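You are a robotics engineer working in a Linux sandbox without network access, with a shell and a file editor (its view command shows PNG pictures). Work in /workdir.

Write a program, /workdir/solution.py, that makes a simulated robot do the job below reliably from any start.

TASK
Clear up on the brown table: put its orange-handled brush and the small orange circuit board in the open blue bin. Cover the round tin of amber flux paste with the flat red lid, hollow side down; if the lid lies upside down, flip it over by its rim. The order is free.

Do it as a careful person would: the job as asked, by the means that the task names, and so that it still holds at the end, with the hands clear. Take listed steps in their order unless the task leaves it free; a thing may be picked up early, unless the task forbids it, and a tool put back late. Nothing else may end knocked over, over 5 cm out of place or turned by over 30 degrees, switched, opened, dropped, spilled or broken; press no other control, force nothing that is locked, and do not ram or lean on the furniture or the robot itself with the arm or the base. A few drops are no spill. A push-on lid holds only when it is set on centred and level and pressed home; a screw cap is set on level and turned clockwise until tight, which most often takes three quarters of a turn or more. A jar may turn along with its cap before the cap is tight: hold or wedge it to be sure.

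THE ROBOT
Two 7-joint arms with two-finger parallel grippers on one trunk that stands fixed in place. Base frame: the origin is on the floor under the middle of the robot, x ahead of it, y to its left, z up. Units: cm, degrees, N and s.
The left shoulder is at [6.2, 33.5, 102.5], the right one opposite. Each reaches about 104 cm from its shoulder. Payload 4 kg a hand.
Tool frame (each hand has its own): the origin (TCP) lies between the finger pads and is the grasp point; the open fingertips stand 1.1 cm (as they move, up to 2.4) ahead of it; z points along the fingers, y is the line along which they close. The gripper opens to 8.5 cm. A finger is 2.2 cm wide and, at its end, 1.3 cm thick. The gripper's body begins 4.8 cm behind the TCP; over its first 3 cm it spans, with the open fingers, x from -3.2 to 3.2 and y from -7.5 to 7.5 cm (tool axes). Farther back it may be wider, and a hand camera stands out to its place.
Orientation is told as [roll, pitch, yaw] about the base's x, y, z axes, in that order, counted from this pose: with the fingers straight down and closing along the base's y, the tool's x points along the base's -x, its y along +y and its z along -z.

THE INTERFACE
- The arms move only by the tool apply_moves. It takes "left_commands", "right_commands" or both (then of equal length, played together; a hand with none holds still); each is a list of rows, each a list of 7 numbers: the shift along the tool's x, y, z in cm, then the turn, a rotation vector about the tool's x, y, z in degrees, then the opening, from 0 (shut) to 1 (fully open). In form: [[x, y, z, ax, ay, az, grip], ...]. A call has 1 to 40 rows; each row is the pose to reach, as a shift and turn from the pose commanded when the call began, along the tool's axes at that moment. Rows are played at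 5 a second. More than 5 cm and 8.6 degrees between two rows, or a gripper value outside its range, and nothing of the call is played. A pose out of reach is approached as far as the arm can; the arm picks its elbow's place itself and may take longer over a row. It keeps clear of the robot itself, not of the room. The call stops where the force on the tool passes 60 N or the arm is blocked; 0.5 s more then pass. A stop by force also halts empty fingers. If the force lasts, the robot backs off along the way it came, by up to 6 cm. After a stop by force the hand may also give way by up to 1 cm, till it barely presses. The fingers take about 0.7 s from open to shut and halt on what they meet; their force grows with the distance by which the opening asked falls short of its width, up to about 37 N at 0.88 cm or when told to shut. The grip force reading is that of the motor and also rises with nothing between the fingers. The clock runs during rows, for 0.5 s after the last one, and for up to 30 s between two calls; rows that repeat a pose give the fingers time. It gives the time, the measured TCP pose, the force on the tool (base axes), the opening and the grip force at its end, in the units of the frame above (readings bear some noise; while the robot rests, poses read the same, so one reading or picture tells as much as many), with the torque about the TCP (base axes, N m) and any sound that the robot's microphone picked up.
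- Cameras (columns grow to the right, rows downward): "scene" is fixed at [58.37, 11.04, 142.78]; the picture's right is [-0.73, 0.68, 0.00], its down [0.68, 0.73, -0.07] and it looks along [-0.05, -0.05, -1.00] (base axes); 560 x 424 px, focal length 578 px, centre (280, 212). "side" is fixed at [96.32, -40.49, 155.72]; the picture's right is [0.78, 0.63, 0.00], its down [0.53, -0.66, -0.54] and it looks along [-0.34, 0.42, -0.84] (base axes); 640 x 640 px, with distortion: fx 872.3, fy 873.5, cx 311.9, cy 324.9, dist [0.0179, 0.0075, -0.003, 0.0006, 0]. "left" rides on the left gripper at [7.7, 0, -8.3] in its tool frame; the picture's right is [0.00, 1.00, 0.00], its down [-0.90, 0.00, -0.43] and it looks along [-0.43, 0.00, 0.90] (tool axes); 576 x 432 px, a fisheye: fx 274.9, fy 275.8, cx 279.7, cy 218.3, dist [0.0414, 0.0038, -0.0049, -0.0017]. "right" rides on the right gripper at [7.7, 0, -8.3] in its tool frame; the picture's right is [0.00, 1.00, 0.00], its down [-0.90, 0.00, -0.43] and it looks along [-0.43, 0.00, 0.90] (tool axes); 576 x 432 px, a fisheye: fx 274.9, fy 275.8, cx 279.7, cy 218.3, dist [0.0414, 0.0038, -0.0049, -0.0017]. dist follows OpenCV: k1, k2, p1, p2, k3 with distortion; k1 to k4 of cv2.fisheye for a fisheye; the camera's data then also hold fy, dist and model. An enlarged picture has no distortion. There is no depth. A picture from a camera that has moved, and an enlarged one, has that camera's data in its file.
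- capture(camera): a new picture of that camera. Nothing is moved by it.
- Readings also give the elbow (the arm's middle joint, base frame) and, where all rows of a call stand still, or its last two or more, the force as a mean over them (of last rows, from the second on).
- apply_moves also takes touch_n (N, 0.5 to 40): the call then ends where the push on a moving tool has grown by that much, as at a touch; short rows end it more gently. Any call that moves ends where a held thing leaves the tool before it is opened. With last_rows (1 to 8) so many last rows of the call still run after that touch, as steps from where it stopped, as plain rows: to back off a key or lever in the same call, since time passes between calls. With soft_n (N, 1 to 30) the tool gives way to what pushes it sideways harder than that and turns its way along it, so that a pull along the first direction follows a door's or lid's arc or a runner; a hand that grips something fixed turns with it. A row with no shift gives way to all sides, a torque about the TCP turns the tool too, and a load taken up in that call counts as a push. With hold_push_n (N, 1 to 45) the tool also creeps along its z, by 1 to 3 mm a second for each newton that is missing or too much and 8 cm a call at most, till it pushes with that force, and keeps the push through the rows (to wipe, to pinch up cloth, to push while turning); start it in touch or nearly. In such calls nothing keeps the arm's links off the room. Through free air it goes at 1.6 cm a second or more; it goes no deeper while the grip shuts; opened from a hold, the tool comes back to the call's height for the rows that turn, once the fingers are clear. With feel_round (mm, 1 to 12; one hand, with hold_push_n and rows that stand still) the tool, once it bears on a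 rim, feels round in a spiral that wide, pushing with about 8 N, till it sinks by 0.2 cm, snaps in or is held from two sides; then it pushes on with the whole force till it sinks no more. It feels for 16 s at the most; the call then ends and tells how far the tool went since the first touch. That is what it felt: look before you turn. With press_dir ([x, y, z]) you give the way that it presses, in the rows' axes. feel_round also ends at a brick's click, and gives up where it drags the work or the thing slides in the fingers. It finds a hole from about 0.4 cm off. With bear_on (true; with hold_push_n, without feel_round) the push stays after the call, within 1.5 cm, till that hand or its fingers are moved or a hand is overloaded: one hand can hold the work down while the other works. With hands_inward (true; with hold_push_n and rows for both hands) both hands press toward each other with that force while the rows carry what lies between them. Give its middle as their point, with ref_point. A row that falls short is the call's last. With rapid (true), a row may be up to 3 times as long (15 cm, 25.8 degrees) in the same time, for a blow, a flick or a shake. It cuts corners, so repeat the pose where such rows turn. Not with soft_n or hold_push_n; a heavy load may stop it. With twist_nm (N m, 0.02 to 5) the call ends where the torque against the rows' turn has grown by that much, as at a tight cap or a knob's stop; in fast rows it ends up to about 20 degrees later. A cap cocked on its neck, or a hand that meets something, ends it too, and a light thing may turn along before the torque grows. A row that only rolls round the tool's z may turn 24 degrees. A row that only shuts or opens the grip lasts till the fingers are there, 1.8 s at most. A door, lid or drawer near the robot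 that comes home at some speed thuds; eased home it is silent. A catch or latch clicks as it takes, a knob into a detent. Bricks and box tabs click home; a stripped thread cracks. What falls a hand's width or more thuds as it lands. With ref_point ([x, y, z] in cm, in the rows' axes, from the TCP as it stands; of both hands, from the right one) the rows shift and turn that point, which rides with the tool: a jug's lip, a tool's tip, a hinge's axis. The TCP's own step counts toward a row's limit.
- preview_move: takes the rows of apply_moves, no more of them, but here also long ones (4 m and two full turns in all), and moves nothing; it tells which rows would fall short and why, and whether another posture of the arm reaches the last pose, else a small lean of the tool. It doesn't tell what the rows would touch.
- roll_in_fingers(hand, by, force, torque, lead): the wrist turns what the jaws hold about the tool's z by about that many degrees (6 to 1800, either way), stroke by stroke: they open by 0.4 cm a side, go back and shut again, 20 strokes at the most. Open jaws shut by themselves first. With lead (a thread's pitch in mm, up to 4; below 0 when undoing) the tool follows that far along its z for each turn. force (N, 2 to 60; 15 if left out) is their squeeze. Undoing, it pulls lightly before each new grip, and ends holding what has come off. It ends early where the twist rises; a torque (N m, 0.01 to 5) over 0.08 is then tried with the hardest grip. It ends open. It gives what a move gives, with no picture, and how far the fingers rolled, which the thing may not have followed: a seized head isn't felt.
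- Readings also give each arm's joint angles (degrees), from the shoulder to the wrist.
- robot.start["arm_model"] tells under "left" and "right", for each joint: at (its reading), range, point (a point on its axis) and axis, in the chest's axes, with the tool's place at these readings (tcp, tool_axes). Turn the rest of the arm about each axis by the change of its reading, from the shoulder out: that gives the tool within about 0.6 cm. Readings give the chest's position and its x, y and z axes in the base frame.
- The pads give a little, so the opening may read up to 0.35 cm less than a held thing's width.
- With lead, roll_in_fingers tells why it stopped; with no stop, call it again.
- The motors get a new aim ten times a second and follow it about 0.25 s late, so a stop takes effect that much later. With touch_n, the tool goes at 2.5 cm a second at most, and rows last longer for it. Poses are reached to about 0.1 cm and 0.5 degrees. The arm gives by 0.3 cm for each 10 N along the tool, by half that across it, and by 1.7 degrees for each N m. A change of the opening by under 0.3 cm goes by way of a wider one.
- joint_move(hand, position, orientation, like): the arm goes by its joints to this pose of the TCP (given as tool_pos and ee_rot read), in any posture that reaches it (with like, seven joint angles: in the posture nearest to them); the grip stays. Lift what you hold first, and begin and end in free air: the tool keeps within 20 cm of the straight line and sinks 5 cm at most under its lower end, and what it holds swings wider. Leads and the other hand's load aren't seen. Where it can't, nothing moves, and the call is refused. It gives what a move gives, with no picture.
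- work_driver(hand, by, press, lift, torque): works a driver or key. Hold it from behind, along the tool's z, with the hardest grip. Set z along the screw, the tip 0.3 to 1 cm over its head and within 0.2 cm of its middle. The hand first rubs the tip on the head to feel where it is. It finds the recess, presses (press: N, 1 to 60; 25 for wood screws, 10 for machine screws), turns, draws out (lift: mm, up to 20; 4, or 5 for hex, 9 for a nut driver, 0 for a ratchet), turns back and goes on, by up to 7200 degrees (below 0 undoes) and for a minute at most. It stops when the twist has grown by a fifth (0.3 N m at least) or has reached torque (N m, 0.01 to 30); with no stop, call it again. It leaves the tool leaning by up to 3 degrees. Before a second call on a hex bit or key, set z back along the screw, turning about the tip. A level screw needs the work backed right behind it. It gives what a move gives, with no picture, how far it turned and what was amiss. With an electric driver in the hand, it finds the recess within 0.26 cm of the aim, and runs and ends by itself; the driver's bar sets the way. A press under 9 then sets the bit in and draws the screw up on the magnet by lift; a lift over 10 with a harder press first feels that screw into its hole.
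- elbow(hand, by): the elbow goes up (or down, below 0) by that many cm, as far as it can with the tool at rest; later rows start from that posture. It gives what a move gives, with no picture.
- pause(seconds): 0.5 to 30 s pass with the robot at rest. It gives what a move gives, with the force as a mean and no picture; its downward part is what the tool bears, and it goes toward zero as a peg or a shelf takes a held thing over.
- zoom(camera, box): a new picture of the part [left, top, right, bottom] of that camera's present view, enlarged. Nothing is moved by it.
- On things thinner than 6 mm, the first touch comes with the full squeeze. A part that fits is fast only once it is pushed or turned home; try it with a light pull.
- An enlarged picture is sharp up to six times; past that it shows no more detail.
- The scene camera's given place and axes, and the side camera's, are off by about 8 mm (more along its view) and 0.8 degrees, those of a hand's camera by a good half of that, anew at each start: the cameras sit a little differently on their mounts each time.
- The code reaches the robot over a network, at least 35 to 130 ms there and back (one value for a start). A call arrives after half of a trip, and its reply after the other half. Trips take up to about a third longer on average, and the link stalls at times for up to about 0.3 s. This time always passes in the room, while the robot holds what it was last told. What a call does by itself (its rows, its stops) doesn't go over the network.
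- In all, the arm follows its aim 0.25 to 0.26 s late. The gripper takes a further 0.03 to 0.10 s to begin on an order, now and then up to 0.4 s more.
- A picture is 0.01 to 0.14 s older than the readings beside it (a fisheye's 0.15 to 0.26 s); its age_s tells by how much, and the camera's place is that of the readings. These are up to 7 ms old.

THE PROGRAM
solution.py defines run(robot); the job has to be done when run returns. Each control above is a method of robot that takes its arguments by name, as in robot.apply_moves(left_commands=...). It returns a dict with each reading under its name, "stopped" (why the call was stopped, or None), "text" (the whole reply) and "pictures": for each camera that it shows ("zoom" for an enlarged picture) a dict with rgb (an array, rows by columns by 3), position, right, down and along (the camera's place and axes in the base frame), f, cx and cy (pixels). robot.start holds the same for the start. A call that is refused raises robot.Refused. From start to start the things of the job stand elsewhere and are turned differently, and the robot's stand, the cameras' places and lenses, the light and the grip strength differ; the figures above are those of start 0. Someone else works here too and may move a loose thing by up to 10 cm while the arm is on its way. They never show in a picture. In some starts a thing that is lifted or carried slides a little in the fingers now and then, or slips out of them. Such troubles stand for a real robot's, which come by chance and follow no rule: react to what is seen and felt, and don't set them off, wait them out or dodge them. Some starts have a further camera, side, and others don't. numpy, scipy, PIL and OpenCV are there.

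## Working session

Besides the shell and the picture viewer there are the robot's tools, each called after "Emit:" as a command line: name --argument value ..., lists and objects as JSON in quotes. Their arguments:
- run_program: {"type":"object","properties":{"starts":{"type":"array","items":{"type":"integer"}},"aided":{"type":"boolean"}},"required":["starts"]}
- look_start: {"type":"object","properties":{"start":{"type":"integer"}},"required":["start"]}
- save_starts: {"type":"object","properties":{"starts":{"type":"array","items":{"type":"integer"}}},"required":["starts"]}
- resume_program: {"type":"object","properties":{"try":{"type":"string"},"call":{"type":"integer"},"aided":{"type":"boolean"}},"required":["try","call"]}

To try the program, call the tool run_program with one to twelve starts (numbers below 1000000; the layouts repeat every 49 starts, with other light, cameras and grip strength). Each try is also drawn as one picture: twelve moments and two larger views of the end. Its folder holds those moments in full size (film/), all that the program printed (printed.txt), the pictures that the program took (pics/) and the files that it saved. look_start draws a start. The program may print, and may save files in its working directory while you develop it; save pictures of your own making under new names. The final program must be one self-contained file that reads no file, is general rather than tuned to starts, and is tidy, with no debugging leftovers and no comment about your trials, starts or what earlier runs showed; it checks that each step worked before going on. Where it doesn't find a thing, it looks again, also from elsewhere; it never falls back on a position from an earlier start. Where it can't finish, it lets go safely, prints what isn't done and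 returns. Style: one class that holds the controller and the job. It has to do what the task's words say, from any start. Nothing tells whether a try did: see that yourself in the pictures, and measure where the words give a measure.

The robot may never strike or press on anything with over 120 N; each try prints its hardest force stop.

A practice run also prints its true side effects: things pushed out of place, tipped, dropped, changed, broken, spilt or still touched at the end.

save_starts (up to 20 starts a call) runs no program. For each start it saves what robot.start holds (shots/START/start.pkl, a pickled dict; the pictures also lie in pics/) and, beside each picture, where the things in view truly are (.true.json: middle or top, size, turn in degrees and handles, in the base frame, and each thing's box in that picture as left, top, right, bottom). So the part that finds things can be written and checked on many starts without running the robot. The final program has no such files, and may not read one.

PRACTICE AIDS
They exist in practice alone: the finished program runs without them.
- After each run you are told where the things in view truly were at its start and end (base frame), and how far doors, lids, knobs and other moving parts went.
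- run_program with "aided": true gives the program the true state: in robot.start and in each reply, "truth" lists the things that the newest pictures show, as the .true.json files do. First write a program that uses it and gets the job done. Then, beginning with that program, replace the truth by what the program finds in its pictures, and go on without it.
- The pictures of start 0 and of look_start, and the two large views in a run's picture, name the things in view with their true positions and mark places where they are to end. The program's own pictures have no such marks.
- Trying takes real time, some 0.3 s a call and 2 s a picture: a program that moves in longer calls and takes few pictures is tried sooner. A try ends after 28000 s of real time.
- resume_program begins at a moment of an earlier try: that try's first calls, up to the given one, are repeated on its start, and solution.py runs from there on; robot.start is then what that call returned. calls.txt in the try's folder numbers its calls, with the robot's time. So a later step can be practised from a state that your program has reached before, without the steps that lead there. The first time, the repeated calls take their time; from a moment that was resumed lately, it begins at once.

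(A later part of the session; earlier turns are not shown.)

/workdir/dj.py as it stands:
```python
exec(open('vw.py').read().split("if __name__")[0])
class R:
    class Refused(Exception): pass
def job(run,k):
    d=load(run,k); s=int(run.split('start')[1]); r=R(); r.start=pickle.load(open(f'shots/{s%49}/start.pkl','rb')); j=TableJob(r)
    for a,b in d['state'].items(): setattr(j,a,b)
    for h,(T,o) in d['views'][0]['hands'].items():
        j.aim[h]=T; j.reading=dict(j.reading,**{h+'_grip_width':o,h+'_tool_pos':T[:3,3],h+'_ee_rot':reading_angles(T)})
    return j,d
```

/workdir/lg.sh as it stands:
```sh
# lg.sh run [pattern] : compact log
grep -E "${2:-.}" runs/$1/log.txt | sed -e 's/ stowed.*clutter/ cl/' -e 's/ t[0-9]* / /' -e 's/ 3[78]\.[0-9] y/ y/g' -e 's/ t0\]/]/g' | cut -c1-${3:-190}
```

```bash
cd /workdir; cat src/c_vision.py src/d_fit.py
```

```text
# ---------------------------------------------------------------- cameras

def project(view, points):
    seen = within(view["camera"], points)
    return view["centre"] + view["f"] * seen[..., :2] / np.maximum(seen[..., 2:], 0.5)


def meeting_points(eyes, ways):
    """For pairs of rays (2, n, 3): the midpoint of their nearest approach, and the angle by which they miss."""
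    normal = np.cross(ways[0], ways[1])
    gap, size = eyes[1] - eyes[0], (normal ** 2).sum(-1) + 1e-9
    depths = np.array([(np.cross(gap, way) * normal).sum(-1) / size for way in ways[::-1]])
    miss = (gap * normal).sum(-1) / np.sqrt(size) / np.abs(depths).mean(0)
    return (eyes + depths[..., None] * ways).mean(0), np.where(depths.min(0) > 5, miss, 1.0)


def calibrate(views):
    """How each hand's camera sits on its mount, from features seen twice, and where those features are."""
    sift = cv2.SIFT_create(contrastThreshold=0.02)
    features = [sift.detectAndCompute(cv2.cvtColor(view["rgb"], cv2.COLOR_RGB2GRAY), None) for view in views]
    pairs, sights = [], []
    for pair in itertools.combinations(range(len(views)), 2):
        (points_a, looks_a), (points_b, looks_b) = (features[i] for i in pair)
        for best, second in cv2.BFMatcher().knnMatch(looks_a, looks_b, 2):
            if best.distance < 0.75 * second.distance:
                pairs.append(pair)
                sights.append([[*(points[k].pt - views[i]["centre"] - 0.25) / views[i]["f"], 1] for i, points, k in zip(
                    pair, (points_a, points_b), (best.queryIdx, best.trainIdx))])
    pairs, sights = np.array(pairs).T, unit(np.swapaxes(sights, 0, 1))

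    def mounts(values):
        return {hand: small_pose(part) for hand, part in zip(HANDS, values.reshape(2, 6))}

    def meet(values, used):
        cameras = np.array([view["nominal"] @ mounts(values)[view["hand"]] for view in views])[pairs[:, used]]
        return meeting_points(cameras[..., :3, 3], (cameras[..., :3, :3] @ sights[:, used, :, None])[..., 0])

    values, every = np.zeros(12), slice(None)
    for gate in (0.05, 0.015, 0.005):
        used = np.abs(meet(values, every)[1]) < gate
        values = least_squares(lambda v: np.append(meet(v, used)[1] * 4 / gate, v * 3), values, loss="cauchy").x
    points, miss = meet(values, every)
    return mounts(values), points[np.abs(miss) < 0.003]


# ---------------------------------------------------------------- finding things in pictures

def colour_masks(rgb):
    """Where the picture is red (the lid), blue (the bin) and orange to amber (board, handle, paste)."""
    r, g, b = np.moveaxis(cv2.GaussianBlur(rgb.astype(np.float32), (0, 0), 0.5), 2, 0)
    yellowness = (g - b) / np.maximum(r - b, 1)
    tests = {"red": (r - g, (r - np.maximum(g, b) > 0.2 * r + 8) & (yellowness < 0.17)),
             "blue": (b - r, (b - r > 0.22 * b + 6) & (b - g > 0.15 * b)),
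             "orange": (r - b, (r - b > 0.33 * r + 10) & (yellowness > 0.25) & (yellowness < 0.85))}
    masks = {}
    for name, (strength, passed) in tests.items():
        passed &= strength > 0.42 * cv2.dilate(strength * passed, np.ones((3, 3)))
        masks[name] = cv2.morphologyEx(passed.astype(np.uint8), cv2.MORPH_OPEN, np.ones((3, 3)))
    return masks


def hidden_by(view, parts):
    """Where these balls, taken a little larger, hide the picture."""
    rows, columns = view["rgb"].shape[:2]
    pixels = combined(np.arange(1.5, rows, 4), np.arange(1.5, columns, 4))[:, ::-1]
    rays = unit(np.column_stack([pixels - view["centre"], np.full(len(pixels), view["f"])]))
    middles = within(view["camera"], parts[:, :3])
    sines = (parts[:, 3] + 0.3) / np.linalg.norm(middles, axis=1)
    hit = (rays @ unit(middles[sines < 0.65]).T > np.sqrt(1 - sines[sines < 0.65] ** 2)).any(1)
    return cv2.resize(hit.reshape(-1, len(np.arange(1.5, columns, 4))).astype(np.uint8), (columns, rows))


def with_masks(view):
    """Adds the colour masks to the view, and "clear": where neither the picture's border nor the robot is near."""
    hidden = hidden_by(view, view["robot"])
    clear = np.pad(1 - grown(hidden, 3)[4:-4, 4:-4], 4)
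    return dict(view, clear=clear, **{name: mask & ~hidden for name, mask in colour_masks(view["rgb"]).items()})


def sample(image, pixels, order=0):
    """The image's values at the pixels, 0 beyond its border."""
    return ndimage.map_coordinates(image, [pixels[..., 1], pixels[..., 0]], order=order)


def grown(mask, pixels):
    size = 2 * int(pixels) + 1
    return cv2.dilate(mask.astype(np.uint8), cv2.getStructuringElement(cv2.MORPH_ELLIPSE, (size, size)))


def silhouette(view, points, margin=0.0):
    """Where the hull of the points, or what lies within the margin of it, shows in the picture."""
    points = (points[:, None] + margin * unit(combined(*[(-1, 0.01, 1)] * 3))).reshape(-1, 3)
    corners = cv2.convexHull(project(view, points).clip(-5000, 5000).astype(np.int32))
    return cv2.fillConvexPoly(np.zeros_like(view["clear"]), corners, 1)


def coloured_spots(views, colour, table):
    """Points over the table that have the colour in as many views as any."""
    reach = np.arange(-TABLE_HALF - 4, TABLE_HALF + 4, 1.5)
    points = table + combined(reach, reach, np.arange(0.7, 18, 1.5))
    votes = sum(sample(grown(view[colour], 3), project(view, points)).astype(int) for view in views)
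    return points[votes >= max(2, np.sort(votes)[-15])]


def tangent_planes(view, colour, spots, clear, margin):
    """Planes through the camera that touch the coloured patches at the spots all round, within the margin of them.

    Each is a normal, an offset, and whether the patch ends in the clear there or may go on behind something.
    Where the patch runs on past the margin, the plane is one that no shape can touch.
    """
    region = silhouette(view, spots, margin)
    labels = cv2.connectedComponents(view[colour] & region)[1]
    mask = np.isin(labels, sample(labels, project(view, spots))) & (labels > 0)
    if mask.sum() < 80:
        return np.zeros((0, 5))
    hull = cv2.convexHull(cv2.findNonZero(mask.astype(np.uint8)))[:, 0].astype(float)
    sides = np.roll(hull, -1, 0) - hull
    long = sides[np.linalg.norm(sides, axis=1) > 0.08 * np.linalg.norm(sides, axis=1).sum()]
    angles = np.concatenate([np.radians(np.arange(0, 360, 9)), np.repeat(np.arctan2(-long[:, 0], long[:, 1]), 2)])
    ways = np.column_stack([np.cos(angles), np.sin(angles)])
    touching = hull[(ways @ hull.T).argmax(1)]
    reach = ((touching - view["centre"]) * ways).sum(1) + 0.1
    normals = unit(np.column_stack([ways, -reach / view["f"]])) @ view["camera"][:3, :3].T
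    planes = np.column_stack([normals, normals @ view["camera"][:3, 3], sample(clear, touching)])
    planes[sample(grown(1 - region, 2), touching) > 0, :4] = 0, 0, 0, -1
    return planes


def outline_misfit(planes, shape, poses):
    """From 0 to about 1: how badly the shape, in each pose, touches the planes."""
    beyond = (carry(poses, shape) @ planes[:, :3].T).max(1) - planes[:, 3]
    counted = np.where(beyond > 0, planes[:, 4], 1 + planes[:, 4]) * beyond ** 2 / (beyond ** 2 + 0.2 ** 2)
    return counted.sum(1) / max(planes[:, 4].sum(), 1)


def fit_outline(planes, shape, seeds, upright=False, widest=2.0):
    """Move each seed pose till the shape touches the planes. It may pass a plane where it is hidden from view.

    Gives the poses, the best first, and their misfits.
    """
    normals, offsets, free = planes[:, :3], planes[:, 3], planes[:, 4]
    poses, moving = np.array(seeds), np.array([1, 1, 0, 0, 0, 1]) if upright else np.ones(6)
    for scale in np.geomspace(widest, 0.12, 26):
        arms = shape @ poses[:, :3, :3].transpose(0, 2, 1)
        arms = np.take_along_axis(arms, (normals @ arms.transpose(0, 2, 1)).argmax(2)[..., None], 1)
        beyond = ((arms + poses[:, None, :3, 3]) * normals).sum(2) - offsets
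        weights = np.where(beyond > 0, free / (1 + (beyond / scale) ** 2) ** 1.5, 1 / (1 + (beyond / scale / 2) ** 2))
        slopes = np.concatenate([np.broadcast_to(normals, arms.shape), np.cross(arms, normals) / 6], 2) * moving
        weighted = (slopes * weights[..., None]).transpose(0, 2, 1)
        steps = -np.linalg.solve(weighted @ slopes + 0.3 * np.eye(6), weighted @ beyond[..., None])[..., 0]
        poses[:, :3, 3] += steps[:, :3]
        poses[:, :3, :3] = Rotation.from_rotvec(steps[:, 3:] / 6).as_matrix() @ poses[:, :3, :3]
    misfits = outline_misfit(planes, shape, poses)
    order = np.argsort(misfits)
    return poses[order], misfits[order]


def bin_planes(views, spots):
    return np.vstack([tangent_planes(view, "blue", spots, view["clear"] & ~grown(view["red"], 4), 22) for view in views])


def find_bin(views, table):
    """The bin's pose, or None. Its low wall is at the end through which more is seen that is not blue."""
    spots = coloured_spots(views, "blue", table)
    if not len(spots):
        return None
    seeds = [flat_pose(*spots.mean(0)[:2], table[2], yaw) for yaw in range(0, 180, 20)]
    poses, misfits = fit_outline(bin_planes(views, spots), BIN_SHAPE, seeds, upright=True)

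    def openness(place):
        gap = carry(place, combined(np.arange(-5, 5.5), (-11.4,), np.arange(8, 11.8, 0.6)))
        return sum(sample(view["clear"] & ~grown(view["blue"] | view["red"], 1) & (view["rgb"].max(2) > 70),
                          project(view, gap)).sum() for view in views)

    return max(poses[0], poses[0] @ flat_pose(0, 0, 0, 180), key=openness) if misfits[0] < 0.8 else None


def lid_planes(views, spots, bin_place, margin):
    planes = []
    for view in views:
        edges = project(view, carry(bin_place, BIN_EDGES)).clip(-5000, 5000).astype(np.int32)
        thickness = int(0.8 * view["f"] / distance_between(view["camera"], bin_place)) + 2
        clear = cv2.polylines(view["clear"].copy(), [edges], True, 0, thickness)
        planes.append(tangent_planes(view, "red", spots, clear, margin))
    return np.vstack(planes)


def ring_vote(views, lid):
    """From -1 to 1: whether the shading of the raised ring shows on the face that this pose makes the top."""
    votes, insets = [], np.arange(1.2, 2.7, 0.1)
    for view in views:
        facing = unit(within(lid, view["camera"][:3, 3]))[2]
        shading, usable, ripples = np.log(view["rgb"][..., :2].sum(2) + 10.0), view["red"] & view["clear"], []
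        for normal, half in ((X, 2.2), (-X, 2.2), (Y, 5), (-Y, 5)):
            strip = (normal * (np.abs(normal) @ LID_HALF - insets)[:, None, None] + 0.6 * np.sign(facing) * Z
                     + np.cross(Z, normal) * np.linspace(-half, half, 15)[:, None])
            pixels = project(view, carry(lid, strip))
            whole = sample(usable, pixels).all(0)
            if whole.sum() > 5:
                profile = np.median(sample(shading, pixels, order=1)[:, whole], axis=1)
                ripples.append(np.std(profile - np.polyval(np.polyfit(insets, profile, 1), insets)))
        if abs(facing) > 0.6 and len(ripples) > 2:
            votes.append(np.sign(facing) * np.clip(np.log(np.sort(ripples)[:2].mean() / 0.015 + 1e-6) * 2, -1, 1))
    return sum(votes) / max(len(votes), 2)


def refit_lid(views, lid, bin_place, margins):
    """Fit the lid's pose to its outline within ever narrower margins. Gives the pose and its misfit."""
    nudges = np.array([pose(shift * Z, turn(X, roll)) for shift in (-0.7, 0, 0.7) for roll in (-8, 0, 8)])
    for margin in margins:
        planes = lid_planes(views, carry(lid, body_balls("lid")[:, :3]), bin_place, margin + 0.85)
        if planes[:, 4].sum() < 20:
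            return lid, np.inf
        poses, misfits = fit_outline(planes, LID_SHAPE, lid @ nudges, widest=margin / 3 + 0.2)
        lid = poses[0]
    return lid, misfits[0]


def track_lid(views, guess, bin_place):
    """The lid's pose if it is near the guess, else None."""
    fits = [refit_lid(views, guess, bin_place, (4, 1.8, 0.7)[first:]) for first in range(3)]
    lid, misfit = min(fits, key=lambda fit: fit[1])
    return lid if misfit < 0.5 and distance_between(lid, guess) < 6 and angle_between(lid, guess) < 45 else None


def find_lid(views, table, bin_place):
    """The pose of the lid at rest, or None."""
    spots = coloured_spots(views, "red", table)
    if not len(spots):
        return None
    seeds = [pose(spots.mean(0), Rotation.from_euler("xyz", angles, degrees=True).as_matrix())
             for angles in combined(range(0, 360, 60), (-50, 0, 50), range(0, 180, 45))]
    rough = fit_outline(lid_planes(views, spots, bin_place, 9), LID_SHAPE, seeds)[0][0]
    either_way_up = [refit_lid(views, guess, bin_place, (1.2,)) for guess in (rough, rough @ pose(-0.5 * Z, turn(X, 180)))]
    lid, misfit = min(either_way_up, key=lambda fit: fit[1] - 0.12 * ring_vote(views, fit[0]))
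    return lid if misfit < 0.7 and carry(lid, LID_SHAPE)[:, 2].min() > table[2] - 0.8 else None


# ---------------------------------------------------------------- maps of the table top

def map_points(middle, reach, cell):
    """A level grid about the middle, indexed by x and y."""
    steps = cell * np.arange(-round(reach / cell), round(reach / cell) + 1)
    return middle + np.stack(np.meshgrid(steps, steps, [0], indexing="ij"), -1)[:, :, 0]


def seen_from(view, points, *images):
    pixels = project(view, points).astype(np.float32)
    return [cv2.remap(image.astype(np.float32), pixels, None, cv2.INTER_LINEAR) for image in images]


def best_match(evidence, template, points):
    match = cv2.filter2D(evidence.astype(np.float32), -1, template.astype(np.float32), borderType=cv2.BORDER_CONSTANT)
    return match.max(), points[np.unravel_index(match.argmax(), match.shape)]


def find_table(views, features):
    """The middle of the table top: the level that bears most features, and on it a dark square amid pale floor."""
    heights = features[np.all(np.abs(features - WORKPLACE) < (30, 30, 20), axis=1), 2]
    if len(heights) < 40:
        return None
    level = max(heights, key=lambda z: (np.abs(heights - z) < 0.3).sum())
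    points = map_points([*WORKPLACE[:2], np.median(heights[np.abs(heights - level) < 0.5])], 45, 0.25)
    grey, seen = np.sum([seen_from(view, points, view["rgb"].min(2) * free, free) for view in views
                         for free in [view["clear"] & ~view["blue"] & ~view["red"]]], axis=0)
    grey = grey / np.maximum(seen, 0.01)
    beyond = np.abs(map_points(np.zeros(3), TABLE_HALF + 2, 0.25)).max(2) - TABLE_HALF
    return best_match((grey - np.median(grey[seen > 0])) * (seen > 0), np.sign(beyond) * (beyond > -2), points)[1]


def off_table(table, points):
    return np.abs(points - table)[..., :2].max(-1) - TABLE_HALF


def open_view(view, bin_place):
    """Where the view shows the table top rather than a hand, the lid or the bin."""
    return view["clear"] & ~grown(view["red"], 2) & ~silhouette(view, carry(bin_place, BIN_SHAPE * 1.02))


def orange_evidence(views, frees, points):
    """At each point: 1 where the views show orange, -1 where they don't, 0 where it is hidden. Sharp views count more."""
    sights = [view["camera"][:3, 3] - points for view in views]
    weights = [(view["f"] * sight[..., 2] / (sight ** 2).sum(-1) / 4.5) ** 2 for view, sight in zip(views, sights)]
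    orange, seen = np.sum([weight * np.array(seen_from(view, points, view["orange"] & free, free))
                           for view, free, weight in zip(views, frees, weights)], 0)
    return np.minimum(2.5 * orange - seen, seen) / np.maximum(seen, 1)


def find_flat(name, views, table, bin_place, taken, near=None):
    """The best pose for a flat thing on the table, apart from the things taken, and its match (up to 1)."""
    frees = [open_view(view, bin_place) for view in views]
    span = {"tin": 1, "board": 180, "brush": 360}[name]
    stages = [(TABLE_HALF + 5, 0.3, range(0, span, 8)), (10, 0.1, sorted(range(-5, 6), key=abs)[:span])]
    middle, yaw = (table, 0) if near is None else (near[:3, 3], np.degrees(np.arctan2(near[1, 0], near[0, 0])))
    for reach, cell, turns in stages[near is not None:]:
        points = map_points([*middle[:2], table[2] + FACE_HEIGHT[name]], reach, cell)
        evidence = orange_evidence(views, frees, points)
        if name == "board":     # pale and dark parts stand on it
            evidence = ndimage.grey_closing(evidence, size=round(0.9 / cell))
        evidence = np.where(off_table(table, points) > 0, np.minimum(evidence, 0), evidence)
        for other, place in taken.items():
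            evidence[grown(face_of(other, within(place, points)), 0.4 / cell) > 0] = -0.3
        matches = []
        for change in turns:
            face = face_of(name, map_points(np.zeros(3), 9, cell) @ turn(Z, yaw + change))
            rim = grown(face, 0.95 / cell) > grown(face, 0.15 / cell)
            matches.append((*best_match(evidence, (face / face.sum() - rim / rim.sum()) / 2, points), yaw + change))
        score, middle, yaw = max(matches, key=lambda match: match[0])
    return flat_pose(*middle[:2], table[2], yaw), score


def find_clutter(views, table, bin_place, things):
    """Points on the table, apart from the things, where something is yellow or far darker or paler than around."""
    points = map_points(table + 0.3 * Z, TABLE_HALF - 0.6, 0.125)
    odd, seen = np.zeros((2, *points.shape[:2]))
    for view in views:
        rgb, free = seen_from(view, points, view["rgb"], open_view(view, bin_place))
        grey = cv2.GaussianBlur(rgb.mean(2), (0, 0), 1)
        contrast = (grey + 6) / (cv2.medianBlur(grey.astype(np.uint8), 21) + 6.0)
        yellow = rgb[..., 1] - rgb[..., 2] > 0.25 * rgb[..., 1] + 10
        odd += (free > 0.99) * (yellow | (contrast < 0.72) | (contrast > 1.45))
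        seen += free > 0.99
    lying = cv2.erode(((odd > 0.55 * seen) & (seen > 1)).astype(np.uint8), np.ones((3, 3)))
    points = points[::3, ::3][grown(lying, 2)[::3, ::3] > 0]
    for name, place in things.items():
        points = points[np.any(np.abs(within(place, points))[:, :2] > np.add(HALF_SIZE[name][:2], 0.8), axis=1)]
    return points
```

```bash
cd /workdir; cat src/e_plan.py; cat dev/hook.py; cat vw.py; cat t7.py t8.py
```

```text
# ---------------------------------------------------------------- grasps and clearances

def lid_box(place):
    return place @ pose(-0.5 * Z), LID_HALF + [0.2, 0, 0.5]


def lowest(parts):
    return (parts[..., 2] - parts[..., 3]).min(-1)


def gap_to_boxes(parts, boxes):
    """For each set of balls, how far it stays from the nearest of the boxes (pose, half size)."""
    middles, gaps = parts[..., :3].reshape(-1, 3).T.copy(), np.full(parts[..., 0].size, 99.0)
    for place, half in boxes:
        outside = np.abs(place[:3, :3].T @ (middles - place[:3, 3:])) - np.reshape(half, (3, 1))
        gaps = np.minimum(gaps, np.sqrt((np.maximum(outside, 0) ** 2).sum(0)) + np.minimum(outside.max(0), 0))
    return (gaps.reshape(parts.shape[:-1]) - parts[..., 3]).min(-1)


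def gap_to_balls(parts, others):
    distance = np.linalg.norm(parts[..., :, None, :3] - others[:, :3], axis=-1)
    return (distance - parts[..., :, None, 3] - others[:, 3]).min((-1, -2), initial=99)


def shortfall(value, wanted, least):
    """A cost: 0 where the value is as large as wanted, 1 at the least that will do, endless below."""
    return np.where(value < least, np.inf, np.maximum(0, wanted - value) / (wanted - least))


def rim_grasp(edge, normal, top, pitch, lean, flip):
    """A pinch on the lid's rim at the edge point: on the ring from its top side, else on the skirt in its hollow.

    The tool stands at pitch to the lid's plane and leans along the rim. The inner fingertip lands on the panel
    ("open") and slides out to the rim while the fingers close ("shut").
    """
    face, sin, cos = 1 if top else -1, np.sin(np.radians(pitch)), np.cos(np.radians(pitch))
    along = turn(normal, lean) @ (-face * sin * Z - cos * normal)
    axes = axes_from(along, normal * flip)
    at_tab = abs(normal[0]) > 0.9
    thickness = (RING_WIDTH + (LID_HALF[2] - TOP_PANEL) * cos / sin if top else 0.28) + 0.2 * at_tab
    width, opening = (thickness / sin, 2.9) if top else (thickness, 2.0)
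    level = (TOP_PANEL if top else HOLLOW_PANEL) + face * (1.1 * abs(np.sin(np.radians(lean))) + 1.15 * max(0, -cos))

    def tool(inset, gap):
        return pose(edge - inset * normal + level * Z + axes[:, 1] * flip * gap / 2 - along * tip_reach(gap), axes)

    if top:
        cost = abs(pitch - 76) / 9 + 1.5 * at_tab + 0.2 * abs(edge[0]) * (not at_tab)
    else:
        cost = abs(pitch - 90) / 6 + abs(lean) / 14 * (1 - 0.5 * at_tab) + 2 * abs(normal[0] * normal[1])
    return {"open": tool(thickness + (0.6 if top else 0.85), opening), "shut": tool(thickness, width),
            "opening": opening, "width": width, "top": top, "cost": cost}


def flat_grasp(x, width, opening, lean, flip, cost):
    """A grasp across a flat thing, x along it, with the fingertips just off the table and leaning along it."""
    axes = turn(Y, lean) @ turn(Z, 90 - 90 * flip) @ FINGERS_DOWN
    tips = x * X + 1.1 * abs(np.sin(np.radians(lean))) * Z
    return {"open": pose(tips - axes[:, 2] * tip_reach(opening), axes), "opening": opening, "width": width,
            "shut": pose(tips - axes[:, 2] * tip_reach(width), axes), "top": True, "cost": cost + abs(lean) / 14}


def all_grasps():
    sides = [(np.array([x, side * 4.9, 0]), side * Y) for side in (1, -1) for x in (-4.2, -2.1, 0, 2.1, 4.2)]
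    ends = [(side * 8.7 * X, side * X) for side in (1, -1)]
    corners = [(np.array([5.55 * a, 1.95 * b, 0]) + 2.95 * normal, normal)
               for a, b in combined((1, -1), (1, -1)) for normal in [unit([0.55 * a, b, 0])]]
    leans, flips = (0, -9, 9, -18, 18, -27, 27, -35, 35), (1, -1)
    return {
        "lid": [rim_grasp(*rim, True, pitch, 0, flip) for rim in sides + ends for pitch in (86, 76, 69, 62)
                for flip in flips]
        + [rim_grasp(*rim, False, pitch, lean, flip) for rim in sides + ends + corners for pitch in (90, 80, 97, 104)
           for lean in (0, -13, 13, -26, 26) for flip in flips],
        "board": [flat_grasp(x, 6.3, opening, lean, flip, 0.5 * abs(x) + 2 * (8 - opening))
                  for x in (0, -1.5, 1.5, -3, 3) for opening in (8, 7.2) for lean in leans for flip in flips],
        "brush": [flat_grasp(x, 1.4, 3.2, lean, flip, 0.4 * abs(x + 1)) for x in (-1, -2.5, -4.5) for lean in leans
                  for flip in flips]}




# ---- dev hook
import pickle as _pk, traceback as _tb, time as _tm
np.set_printoptions(precision=2, suppress=True, linewidth=200)
_N = {"lid": "lid", "bin": "parts bin", "board": "audio board", "brush": "flat brush", "tin": "tin of flux paste"}
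def _d(P):
    if P is None: return "None"
    return "[%.1f %.1f %.1f y%.0f t%.0f]" % (*P[:3, 3], np.degrees(np.arctan2(P[1, 0], P[0, 0])), np.degrees(np.arccos(np.clip(P[2, 2], -1, 1))))
_log = open('log.txt', 'w')
_print = print
def print(*a, **k):
    _print(*a, [l.strip().split(', in ')[-1] for l in _tb.format_exc().split('\n') if 'File' in l][1:] if str(a[0]).startswith('Trying') else '', file=_log, flush=True)
    if str(a[0]).startswith(('Trying', 'Not done', 'The job')): _print(str(a[0])[:20], *[str(x)[:60] for x in a[1:]])
class _Spy:
    def __init__(self, robot): self._r = robot; self.truth = {}; self.n = 0; self.why = []; self.t = 0; self.note(robot.start)
    def note(self, r):
        for t in r.get("truth") or []: self.truth[t["name"]] = t
        self.t = r.get("t", self.t)
    def __getattr__(self, k):
        v = getattr(self._r, k)
        if k in ("start", "Refused") or not callable(v): return v
        def f(**kw):
            self.n += 1
            try: r = v(**kw)
            except self._r.Refused as e:
                self.why.append(k + " " + str(e)[:60]); raise
            self.note(r)
            if k == "preview_move" and "fall short" in r["text"]: self.why.append(r["text"][:260])
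            if r.get("stopped") and not (kw.get("touch_n") == 2): print("   #%d stop: %s" % (self.n, r["stopped"][:90]))
            if r.get("sound") or "sound" in r["text"] and "no sound" not in r["text"]:
                print("   #%d snd:" % self.n, [l for l in r["text"].split("\n") if "sound" in l][:1])
            return r
        return f
class Dev(TableJob):
    k = 0
    def log(self, *a): print("#%d t%.0f" % (self.robot.n, self.robot.t), *a, flush=True)
    def err(self, n, P):
        t = self.robot.truth.get(_N[n])
        if t is None or P is None: return ""
        e = P[:3, 3] - t["centre"]
        return "(e%.2f,%.2f" % (e[0], e[1]) + (",%.2f t%.0f" % (e[2], t["tilt"]) if n == "lid" else "") + ")"
    last = {}
    def state(self):
        o = []
        for n, P in [("bin", self.bin), ("lid", self.lid), *self.things.items()]:
            if P is None: continue
            q = self.last.get(n); e = self.err(n, P); t = self.robot.truth.get(_N[n])
            big = t is not None and np.abs(P[:3, 3] - t["centre"])[:2].max() > 0.35
            if q is None or distance_between(q, P) > 0.5 or big: o.append("%s%s%s" % (n, _d(P), e)); self.last[n] = P
            else: o.append(n[:2])
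        return " ".join(o)
    def pictures(self, *w):
        v = super().pictures(*w); Dev.k += 1
        for x in v: x["hands"] = {h: (self.tool(h), self.width(h)) for h in HANDS}
        _pk.dump(dict(views=[{k: x[k] for k in x if k not in ("red", "blue", "orange", "clear")} for x in v], truth=dict(self.robot.truth), n=self.robot.n,
                      state={k: getattr(self, k) for k in ("table", "bin", "lid", "things", "load", "stowed", "mount", "clutter", "covered_tin")}), open("v%02d.pkl" % Dev.k, "wb"))
        return v
    def survey(self):
        super().survey(); self.log("survey v%d" % Dev.k, self.state(), "stowed", list(self.stowed), "clutter", len(self.clutter))
    def glance(self, *a, **k):
        v = super().glance(*a, **k); self.log("glance v%d" % Dev.k, self.state()); return v
    def fetch(self, name, plans):
        self.log("fetch", name, ["%.1f %s %s" % (p[0], p[1][0], "T" if p[2]["top"] else "H") for p in plans[:3]])
        super().fetch(name, plans)
    def pinch(self, hand, place, grasp):
        self.log("pinch", hand, "tool", _d(place @ grasp["open"]), "in thing", grasp["shut"][:3, 3], grasp["shut"][:3, 2])
        r = super().pinch(hand, place, grasp); self.log("  felt", r[:3, 3] - place[:3, 3], "w %.2f" % self.width(hand)); return r
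    def measure_load(self):
        old = self.load["place"]; r = super().measure_load(); P = self.tool(self.load["hand"]) @ self.load["place"]
        self.log("load v%d %s moved %.2f cm %.1f deg" % (Dev.k, r, distance_between(old, self.load["place"]), angle_between(old, self.load["place"])), _d(P), self.err("lid", P), "w %.2f" % self.width(self.load["hand"])); return r
    def lower(self, place, leeway):
        self.log("lower", self.load["name"], _d(place), "tool", _d(place @ np.linalg.inv(self.load["place"])))
        super().lower(place, leeway)
    def travel(self, hand, goal, then=()):
        self.robot.why = []; r = super().travel(hand, goal, then)
        if not r: self.log("  no travel", hand, _d(goal), [round(float(reach_room(self.arm[hand], x)), 1) for x in (goal, *then)], sorted(set(self.robot.why)))
        return r
    def feel_toward(self, hand, goal):
        r = super().feel_toward(hand, goal); self.log("  feel", r, "short", self.tool(hand)[:3, 3] - goal[:3, 3]); return r
    def hand_over(self):
        self.log("hand_over"); super().hand_over()
def run(robot):
    t0 = _tm.process_time(); j = Dev(_Spy(robot)); j.work(); j.log("end cpu %.0f" % (_tm.process_time() - t0))
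import sys,pickle,glob,os,numpy as np
os.system('sh mk3.sh x')
exec(open('final.py').read())
np.set_printoptions(precision=2,suppress=True,linewidth=200)
def load(run,k):
    d=pickle.load(open(glob.glob(f'runs/{run}*/v{int(k):02d}.pkl')[0] if '_' not in run else f'runs/{run}/v{int(k):02d}.pkl','rb'))
    m=d['state']['mount']
    for v in d['views']:
        if 'robot' not in v: v['robot']=np.vstack([arm_balls(T,o,backed(T,31)[:3,3]) for T,o in v['hands'].values()])
    d['views']=[with_masks(v) for v in d['views']]
    return d
def draw(v,st,hands=False,extra=()):
    im=np.ascontiguousarray(v['rgb'][...,::-1]).copy()
    def pts(P,c,r=1):
        for p in project(v,P).clip(-999,9999): cv2.circle(im,(int(round(p[0])),int(round(p[1]))),r,c,-1)
    if st['lid'] is not None: pts(carry(st['lid'],LID_SHAPE),(0,255,0))
    L=st['load']
    if L:
        P=v['hands'][L['hand']][0]@L['place']
        pts(carry(P,LID_SHAPE if L['name']=='lid' else body_balls(L['name'])[:,:3]),(0,255,255))
    for n,P in st['things'].items():
        g=map_points(np.zeros(3),9,.1); f=face_of(n,g); e=f&~(cv2.erode(f.astype(np.uint8),np.ones((3,3)))>0)
        pts(carry(P,g[e][::5]+FACE_HEIGHT[n]*Z),(255,255,0),0)
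    if st['bin'] is not None: pts(carry(st['bin'],np.vstack([BIN_SHAPE,BIN_EDGES])),(255,0,255),2)
    for P in extra: pts(P,(255,255,255))
    cs,_=cv2.findContours(v['clear'],cv2.RETR_LIST,cv2.CHAIN_APPROX_NONE)
    if not hands: cv2.drawContours(im,cs,-1,(200,200,200),1)
    else:
        for T,o in v['hands'].values():
            b=placed(T,hand_balls(o))
            for p,z,r in zip(project(v,b[:,:3]),within(v['camera'],b[:,:3])[:,2],b[:,3]):
                if z>r+2.5: cv2.circle(im,p.astype(int).tolist(),int(v['f']*r/z),(0,255,0),1)
    return im
def sheet(ims,cols,out='v1.png',H=480):
    ims=[cv2.resize(i,(int(i.shape[1]*H/i.shape[0]),H),interpolation=cv2.INTER_AREA) for i in ims]
    W=max(i.shape[1] for i in ims); ims=[cv2.copyMakeBorder(i,0,0,0,W-i.shape[1],0) for i in ims]
    while len(ims)%cols: ims.append(ims[0]*0)
    cv2.imwrite(out,np.vstack([np.hstack(ims[i:i+cols]) for i in range(0,len(ims),cols)]))
if __name__=='__main__':
    ims=[]; H=int(os.environ.get('H',480))
    for a in sys.argv[1:]:
        p=a.split(':'); d=load(p[0],p[1])
        for i,v in enumerate(d['views']):
            if len(p)<3 or str(i) in p[2]: ims.append(draw(v,d['state'],hands=len(p)>2 and 'h' in p[2]) if not(len(p)>2 and 'r' in p[2]) else v['rgb'][...,::-1])
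    sheet(ims,min(len(ims),int(os.environ.get('C',3))),H=H)
import sys,pickle,time,numpy as np,os
os.system('sh mk3.sh x')
exec(open('final.py').read())
from tab2 import truth
np.set_printoptions(precision=1,suppress=True,linewidth=200)
class R:
    class Refused(Exception): pass
def world(s):
    r=R(); r.start=pickle.load(open(f'shots/{s}/start.pkl','rb')); j=TableJob(r); T=truth(s)
    b=np.array(T['flat brush']['centre']); j.table=np.array([b[0]+6.8,b[1]+6.4,38.])
    t=T['parts bin']; j.bin=flat_pose(*t['centre'][:2],38,t['yaw'])
    for n,k,o in (('tin','tin of flux paste',0),('board','audio board',90),('brush','flat brush',0)):
        if k in T: j.things[n]=flat_pose(*T[k]['centre'][:2],38,T[k]['yaw']+o)
    t=T['lid']; best=None
    for a in range(0,360,10):
        Rm=turn([np.cos(np.radians(a)),np.sin(np.radians(a)),0],t['tilt'] if t['tilt']<90 else 180-t['tilt'])
        for y in range(0,180,2) :
            A=Rm@turn(Z,y)@(np.eye(3) if t['tilt']<90 else turn(X,180))
            if abs((np.degrees(np.arctan2(A[1,0],A[0,0]))-t['yaw']+90)%180-90)>1.5: continue
            P=pose(t['centre'],A); p=carry(P,LID_SHAPE[:-8])[:,2]; pp=placed(P,body_balls('lid'))
            e=abs(p.min()-t['foot_top_z'][0])+abs(p.max()-t['foot_top_z'][1])+3*abs(gap_to_boxes(pp,[(j.bin@pose(m),h) for m,h in BIN_BOXES]))*(t['centre'][2]>42)-(A[1,2]>0)*(30<t['tilt']<150)
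            if best is None or e<best[0]: best=(e,P)
    j.lid=best[1]; j.clutter=np.array([[b[0]+.4+dx,b[1]-3.9+dy,38.3,.1] for dx in(-.4,.4) for dy in (-.7,0,.7)])
    return j
def desc(p):
    c,h,g,put=p
    return f"{c:.1f} {h[0]} {'T' if g['top'] else 'H'}{g['cost']:.1f}"+('' if put is None else f" put{put[0]:.1f}{'' if put[2] else ' SPARE'}")
if __name__=='__main__':
  for s in map(int,sys.argv[1:]) if len(sys.argv)>1 else range(49):
    j=world(s); o=[]; t0=time.time()
    for step in range(6):
        if not j.undone(): break
        name,plans,aside=j.next_fetch()
        if not plans: o.append(name+' NONE'); break
        c,h,g,put=plans[0]; o.append(name+' '+desc(plans[0]))
        if put is None:
            j.aim[h]=shifted(j.lid@g['shut'],Z*17); j.load=dict(name='lid',hand=h,grasp=g,place=np.linalg.inv(g['shut']),origin=None); j.lid=None; j.reading=dict(j.reading,**{h+'_grip_width':.3})
            hs=j.handovers(); j.load=None
            if not hs: o.append('HANDOVER NONE'); break
            put=hs[0][3]; o.append(f"ho{hs[0][0]:.1f} g{hs[0][2]['cost']:.1f} put{put[0]:.1f}{'' if put[2] else ' SPARE'}")
        if name=='lid':
            j.lid=put[1]
            if put[2]: j.covered_tin=j.things.pop('tin')
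            elif j.covered_tin is not None: j.things['tin']=j.covered_tin; j.covered_tin=None
        elif put[2]: j.stowed[name]=np.linalg.inv(j.bin)@put[1]; j.things.pop(name)
        else: j.things[name]=put[1]
    print(s,' | '.join(o),f'{time.time()-t0:.0f}s',flush=True)
exec(open('dj.py').read())
j,d=job('018_start28',5); print(j.lid)
for hand in HANDS:
  for g in j.grasps['lid'][:96]:
    T=j.lid@g['open']; r=[reach_room(j.arm[hand],x) for x in (T,backed(T,2.5),shifted(T,17*Z),shifted(T,12*Z))]; P=placed(T,hand_balls(g['opening'])); gap=gap_to_boxes(P,j.obstacles('lid'))
    if gap>-.6 and r[0]>-3 and g['open'][2,0]*g['open'][0,3]>=0: print(hand,g['shut'][:3,3],g['shut'][:3,2],np.round(r,1),round(gap,1))
```

```bash
cd /workdir; ls runs | tail -12; sh lg.sh 018_start7 . 200; echo; sh lg.sh 018_start48 . 200
```

```text
016_start2
016_start3
016_start6
017_start41
018_start0
018_start14
018_start21
018_start28
018_start3
018_start4
018_start48
018_start7
#21 survey v3 bin[74.8 9.3 y169](e0.16,0.04) lid[54.5 7.4 39.8 y68 t172](e0.04,0.11,-0.10 t171) board[77.5 -18.9 y171](e-0.25,-0.15) brush[54.2 -7.1 y16](e0.15,0.15) cl 115 
#21 fetch brush ['10.6 l T', '10.8 l T', '10.8 l T'] 
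#29 glance v4 bi li bo br 
#30 pinch left tool [50.0 -8.4 40.1 y-164 t180] in thing [-4.5  0.   2.4] [ 0.  0. -1.] 
#32   feel True short [-0.07 -0.05  0.75] 
#34   felt [0.   0.   0.33] w 1.94 
#41 glance v5 bi li bo 
#41 lower brush [74.8 9.3 39.7 y94 t16] tool [74.5 5.4 42.8 y-86 t164] 
#44   feel False short [0.08 0.03 0.12] 
#56 survey v7 bi li bo cl 68 
#56 fetch board ['31.9 r T', '31.9 r T', '32.4 r T'] 
#65 glance v8 bi li bo 
#66 pinch right tool [77.2 -18.8 39.6 y-7 t153] in thing [0.81 0.   2.1 ] [-0.45  0.   -0.89] 
#68   feel True short [-0.23 -0.04  0.45] 
   #70 stop: stopped in row 2 (right hand): the held thing left the tool; the commanded pose is now the 
Trying again: the fingers shut on 0.00 cm, not on 6.30 cm ['fetch', 'fetch', 'pinch', 'pinch']
#82 survey v10 bi li board[78.4 -16.6 y171](e-0.35,-0.05) cl 68 
#82 fetch board ['33.2 r T', '33.4 r T', '33.4 r T'] 
#90 glance v11 bi li bo 
#91 pinch right tool [76.5 -16.1 39.6 y171 t153] in thing [2.31 0.   2.1 ] [-0.45  0.   -0.89] 
#93   feel True short [-0.09  0.05  0.45] 
#95   felt [-0.01  0.    0.02] w 6.29 
#102 glance v12 bi li 
#102 lower board [62.8 -10.8 y180] tool [60.3 -10.8 40.0 y-180 t153] 
#105   feel True short [-0.06  0.05  0.42] 
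#117 survey v14 bi li board[62.9 -10.8 y-179](e-0.05,-0.05) cl 67 
#117 fetch board ['17.4 l T', '18.7 l T', '20.2 l T'] 
#123 glance v15 bi li bo 
#124 pinch left tool [65.1 -10.8 39.6 y-1 t145] in thing [-1.97  0.    2.1 ] [-0.57  0.   -0.82] 
#126   feel True short [-0.58  0.17  0.5 ] 
Trying again: the fingers shut on 2.44 cm, not on 6.30 cm ['fetch', 'fetch', 'pinch', 'pinch']
#140 survey v17 bi li board[63.6 -12.4 y8](e-0.05,0.05) cl 66 
#140 fetch board ['30.0 l T', '30.7 l T', '30.7 l T'] 
#145   no travel left [57.1 -13.4 54.4 y-172 t153] [8.3, 0.8, 8.3, 5.3, 0.3] ['joint_move it found no way there; nothing moved'] 
#149   no travel left [57.1 -13.4 54.4 y-172 t153] [8.3, 0.8] ['joint_move it found no way there; nothing moved'] 
#154   no travel left [57.0 -13.4 54.6 y-172 t153] [8.4, 1.0, 8.4, 5.3, 0.3] ['joint_move it found no way there; nothing moved'] 
#158   no travel left [57.0 -13.4 54.6 y-172 t153] [8.4, 1.0] ['joint_move it found no way there; nothing moved'] 
#163   no travel left [57.1 -13.4 54.4 y8 t153] [8.3, 0.8, 8.3, 5.3, 0.3] ['joint_move it found no way there; nothing moved'] 
#167   no travel left [57.1 -13.4 54.4 y8 t153] [8.3, 0.8] ['joint_move it found no way there; nothing moved'] 
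#175 glance v18 bi li bo 
#176 pinch right tool [63.5 -12.4 39.2 y-173 t180] in thing [0.   0.   1.79] [ 0.  0. -1.] 
#178   feel True short [ 0.08 -0.01  0.59] 
Trying again: the fingers shut on 1.82 cm, not on 6.30 cm ['fetch', 'fetch', 'pinch', 'pinch']
#191 survey v20 bi li board[63.6 -11.2 y163](e-0.05,-0.05) cl 69 
#191 fetch board ['17.2 l T', '19.8 l T', '19.8 l T'] 
#197 glance v21 bi li bo 
#198 pinch left tool [65.7 -11.7 39.6 y-17 t145] in thing [-1.97  0.    2.1 ] [-0.57  0.   -0.82] 
#200   feel True short [-0.31  0.09  0.49] 
#202   felt [-0.09  0.03  0.13] w 6.27 
#209 glance v22 bi li 
#209 lower board [76.2 12.1 39.1 y168 t10] tool [78.3 11.6 40.8 y-12 t155] 
#212   feel True short [-0.08 -0.    0.84] 
#225 survey v24 bi li cl 65 
#225 fetch lid ['3.0 l H', '3.1 l H', '3.2 l H'] 
#233 glance v25 bi li 
#234 pinch left tool [57.8 3.8 42.7 y68 t172] in thing [-2.1   4.76 -2.2 ] [ 0. -0.  1.] 
#236   feel True short [-0.01 -0.18  0.63] 
#238   felt [-0.02  0.02  0.19] w 0.28 
#243 load v26 True moved 0.53 cm 1.6 deg [54.5 7.3 53.8 y68 t171] (e0.08,0.01,-0.25 t170) w 0.36 
#246 glance v27 bi tin[55.9 2.0 y0](e0.05,0.15) 
#246 hand_over 
#259   no travel right [52.3 -14.5 67.0 y-4 t104] [3.3, 10.3, 9.9, 4.3] ['right hand would fall short: row 5 (row 5: the arm would meet the other arm; short by 16.2 cm and 0.0 degrees; no clear postur
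#264 load v28 True moved 0.28 cm 0.9 deg [53.9 0.4 58.7 y-4 t102] (e0.08,-0.12,-0.19 t101) w 0.36 
#265 pinch right tool [54.0 -2.6 63.8 y-4 t104] in thing [2.1  5.3  2.21] [ 0.   -0.47 -0.88] 
#267   feel False short [-0.06 -0.05  0.06] 
#269   felt [ 0.07  0.41 -0.1 ] w 1.43 
#278 load v29 True moved 0.62 cm 8.0 deg [54.0 0.2 58.4 y1 t94] (e0.07,-0.09,-0.21 t93) w 1.36 
#284 load v30 True moved 0.47 cm 4.2 deg [55.8 1.8 54.3 y66 t4] (e0.24,-0.20,-0.37 t2) w 1.36 
#287 glance v31 bi ti 
#287 lower lid [55.9 2.0 39.8 y66] tool [51.9 5.9 42.9 y67 t162] 
#290   feel False short [0.05 0.   0.02] 
#302 survey v33 bi lid[55.7 2.3 40.0 y67 t1](e-0.03,0.15,0.19 t0) cl 55 
The job is done. 
#304 end cpu 52 

#21 survey v3 bin[65.9 10.0 y116](e0.09,-0.10) lid[59.3 7.4 52.3 y-90 t1](e0.05,-0.08,0.02 t0) tin[65.7 -14.8 y0](e0.15,-0.15) board[55.1 -12.4 y1](e0.05,0.05) brush[49.2 -7.2 y17](e0.15,0.05) cl 77 
#21 fetch lid ['13.9 r T', '15.5 r T', '15.5 r T'] 
#31 glance v4 bi li ti bo br 
#32 pinch right tool [54.4 3.2 54.7 y-90 t165] in thing [ 4.2  -4.81  2.64] [ 0.    0.24 -0.97] 
#34   feel False short [-0.01 -0.02  0.08] 
#36   felt [ 0.11 -0.   -0.41] w 1.43 
#41 load v5 True moved 0.44 cm 7.4 deg [60.0 7.4 54.9 y-97 t4] (e0.00,-0.02,-0.02 t4) w 1.43 
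#44 glance v6 bin[67.3 8.3 y110](e0.06,-0.15) ti bo br 
#49 load v7 True moved 0.07 cm 0.3 deg [66.3 -14.9 54.9 y-102 t1] (e0.00,0.08,0.03 t0) w 1.43 
#52 glance v8 bi ti bo br 
#52 lower lid [66.1 -15.0 39.8 y-102] tool [60.6 -18.8 42.5 y-96 t169] 
#55   feel False short [ 0.13 -0.15  0.08] 
#67 survey v10 bi lid[66.1 -15.2 39.6 y78 t3](e0.03,0.02,-0.01 t2) bo br cl 40 
#67 fetch brush ['4.6 l T', '4.6 l T', '4.6 r T'] 
#73 glance v11 bi li bo br 
#74 pinch left tool [46.2 -8.3 40.5 y-163 t162] in thing [-3.24  0.    2.62] [ 0.31  0.   -0.95] 
#76   feel True short [-0.11 -0.04  0.58] 
#78   felt [-0.05 -0.02  0.16] w 1.76 
#85 glance v12 bi li bo 
#85 lower brush [67.3 8.4 39.6 y20 t10] tool [64.7 7.3 42.7 y-161 t172] 
#88   feel False short [-0.   -0.1   0.09] 
#100 survey v14 bi li bo cl 39 
#100 fetch board ['10.4 r T', '10.6 l T', '10.6 r T'] 
#110 glance v15 bi li bo 
#111 pinch right tool [54.9 -12.6 39.4 y1 t171] in thing [0.28 0.   1.94] [-0.16  0.   -0.99] 
#113   feel True short [-0.07 -0.07  0.49] 
#115   felt [-0.01 -0.    0.08] w 6.24 
#122 glance v16 bi li 
#122 lower board [65.9 7.9 39.7 y155 t16] tool [65.2 7.7 41.5 y-27 t157] 
#125   feel True short [0.12 0.04 1.47] 
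#138 survey v18 bi li cl 52 
The job is done. 
#140 end cpu 31 
```

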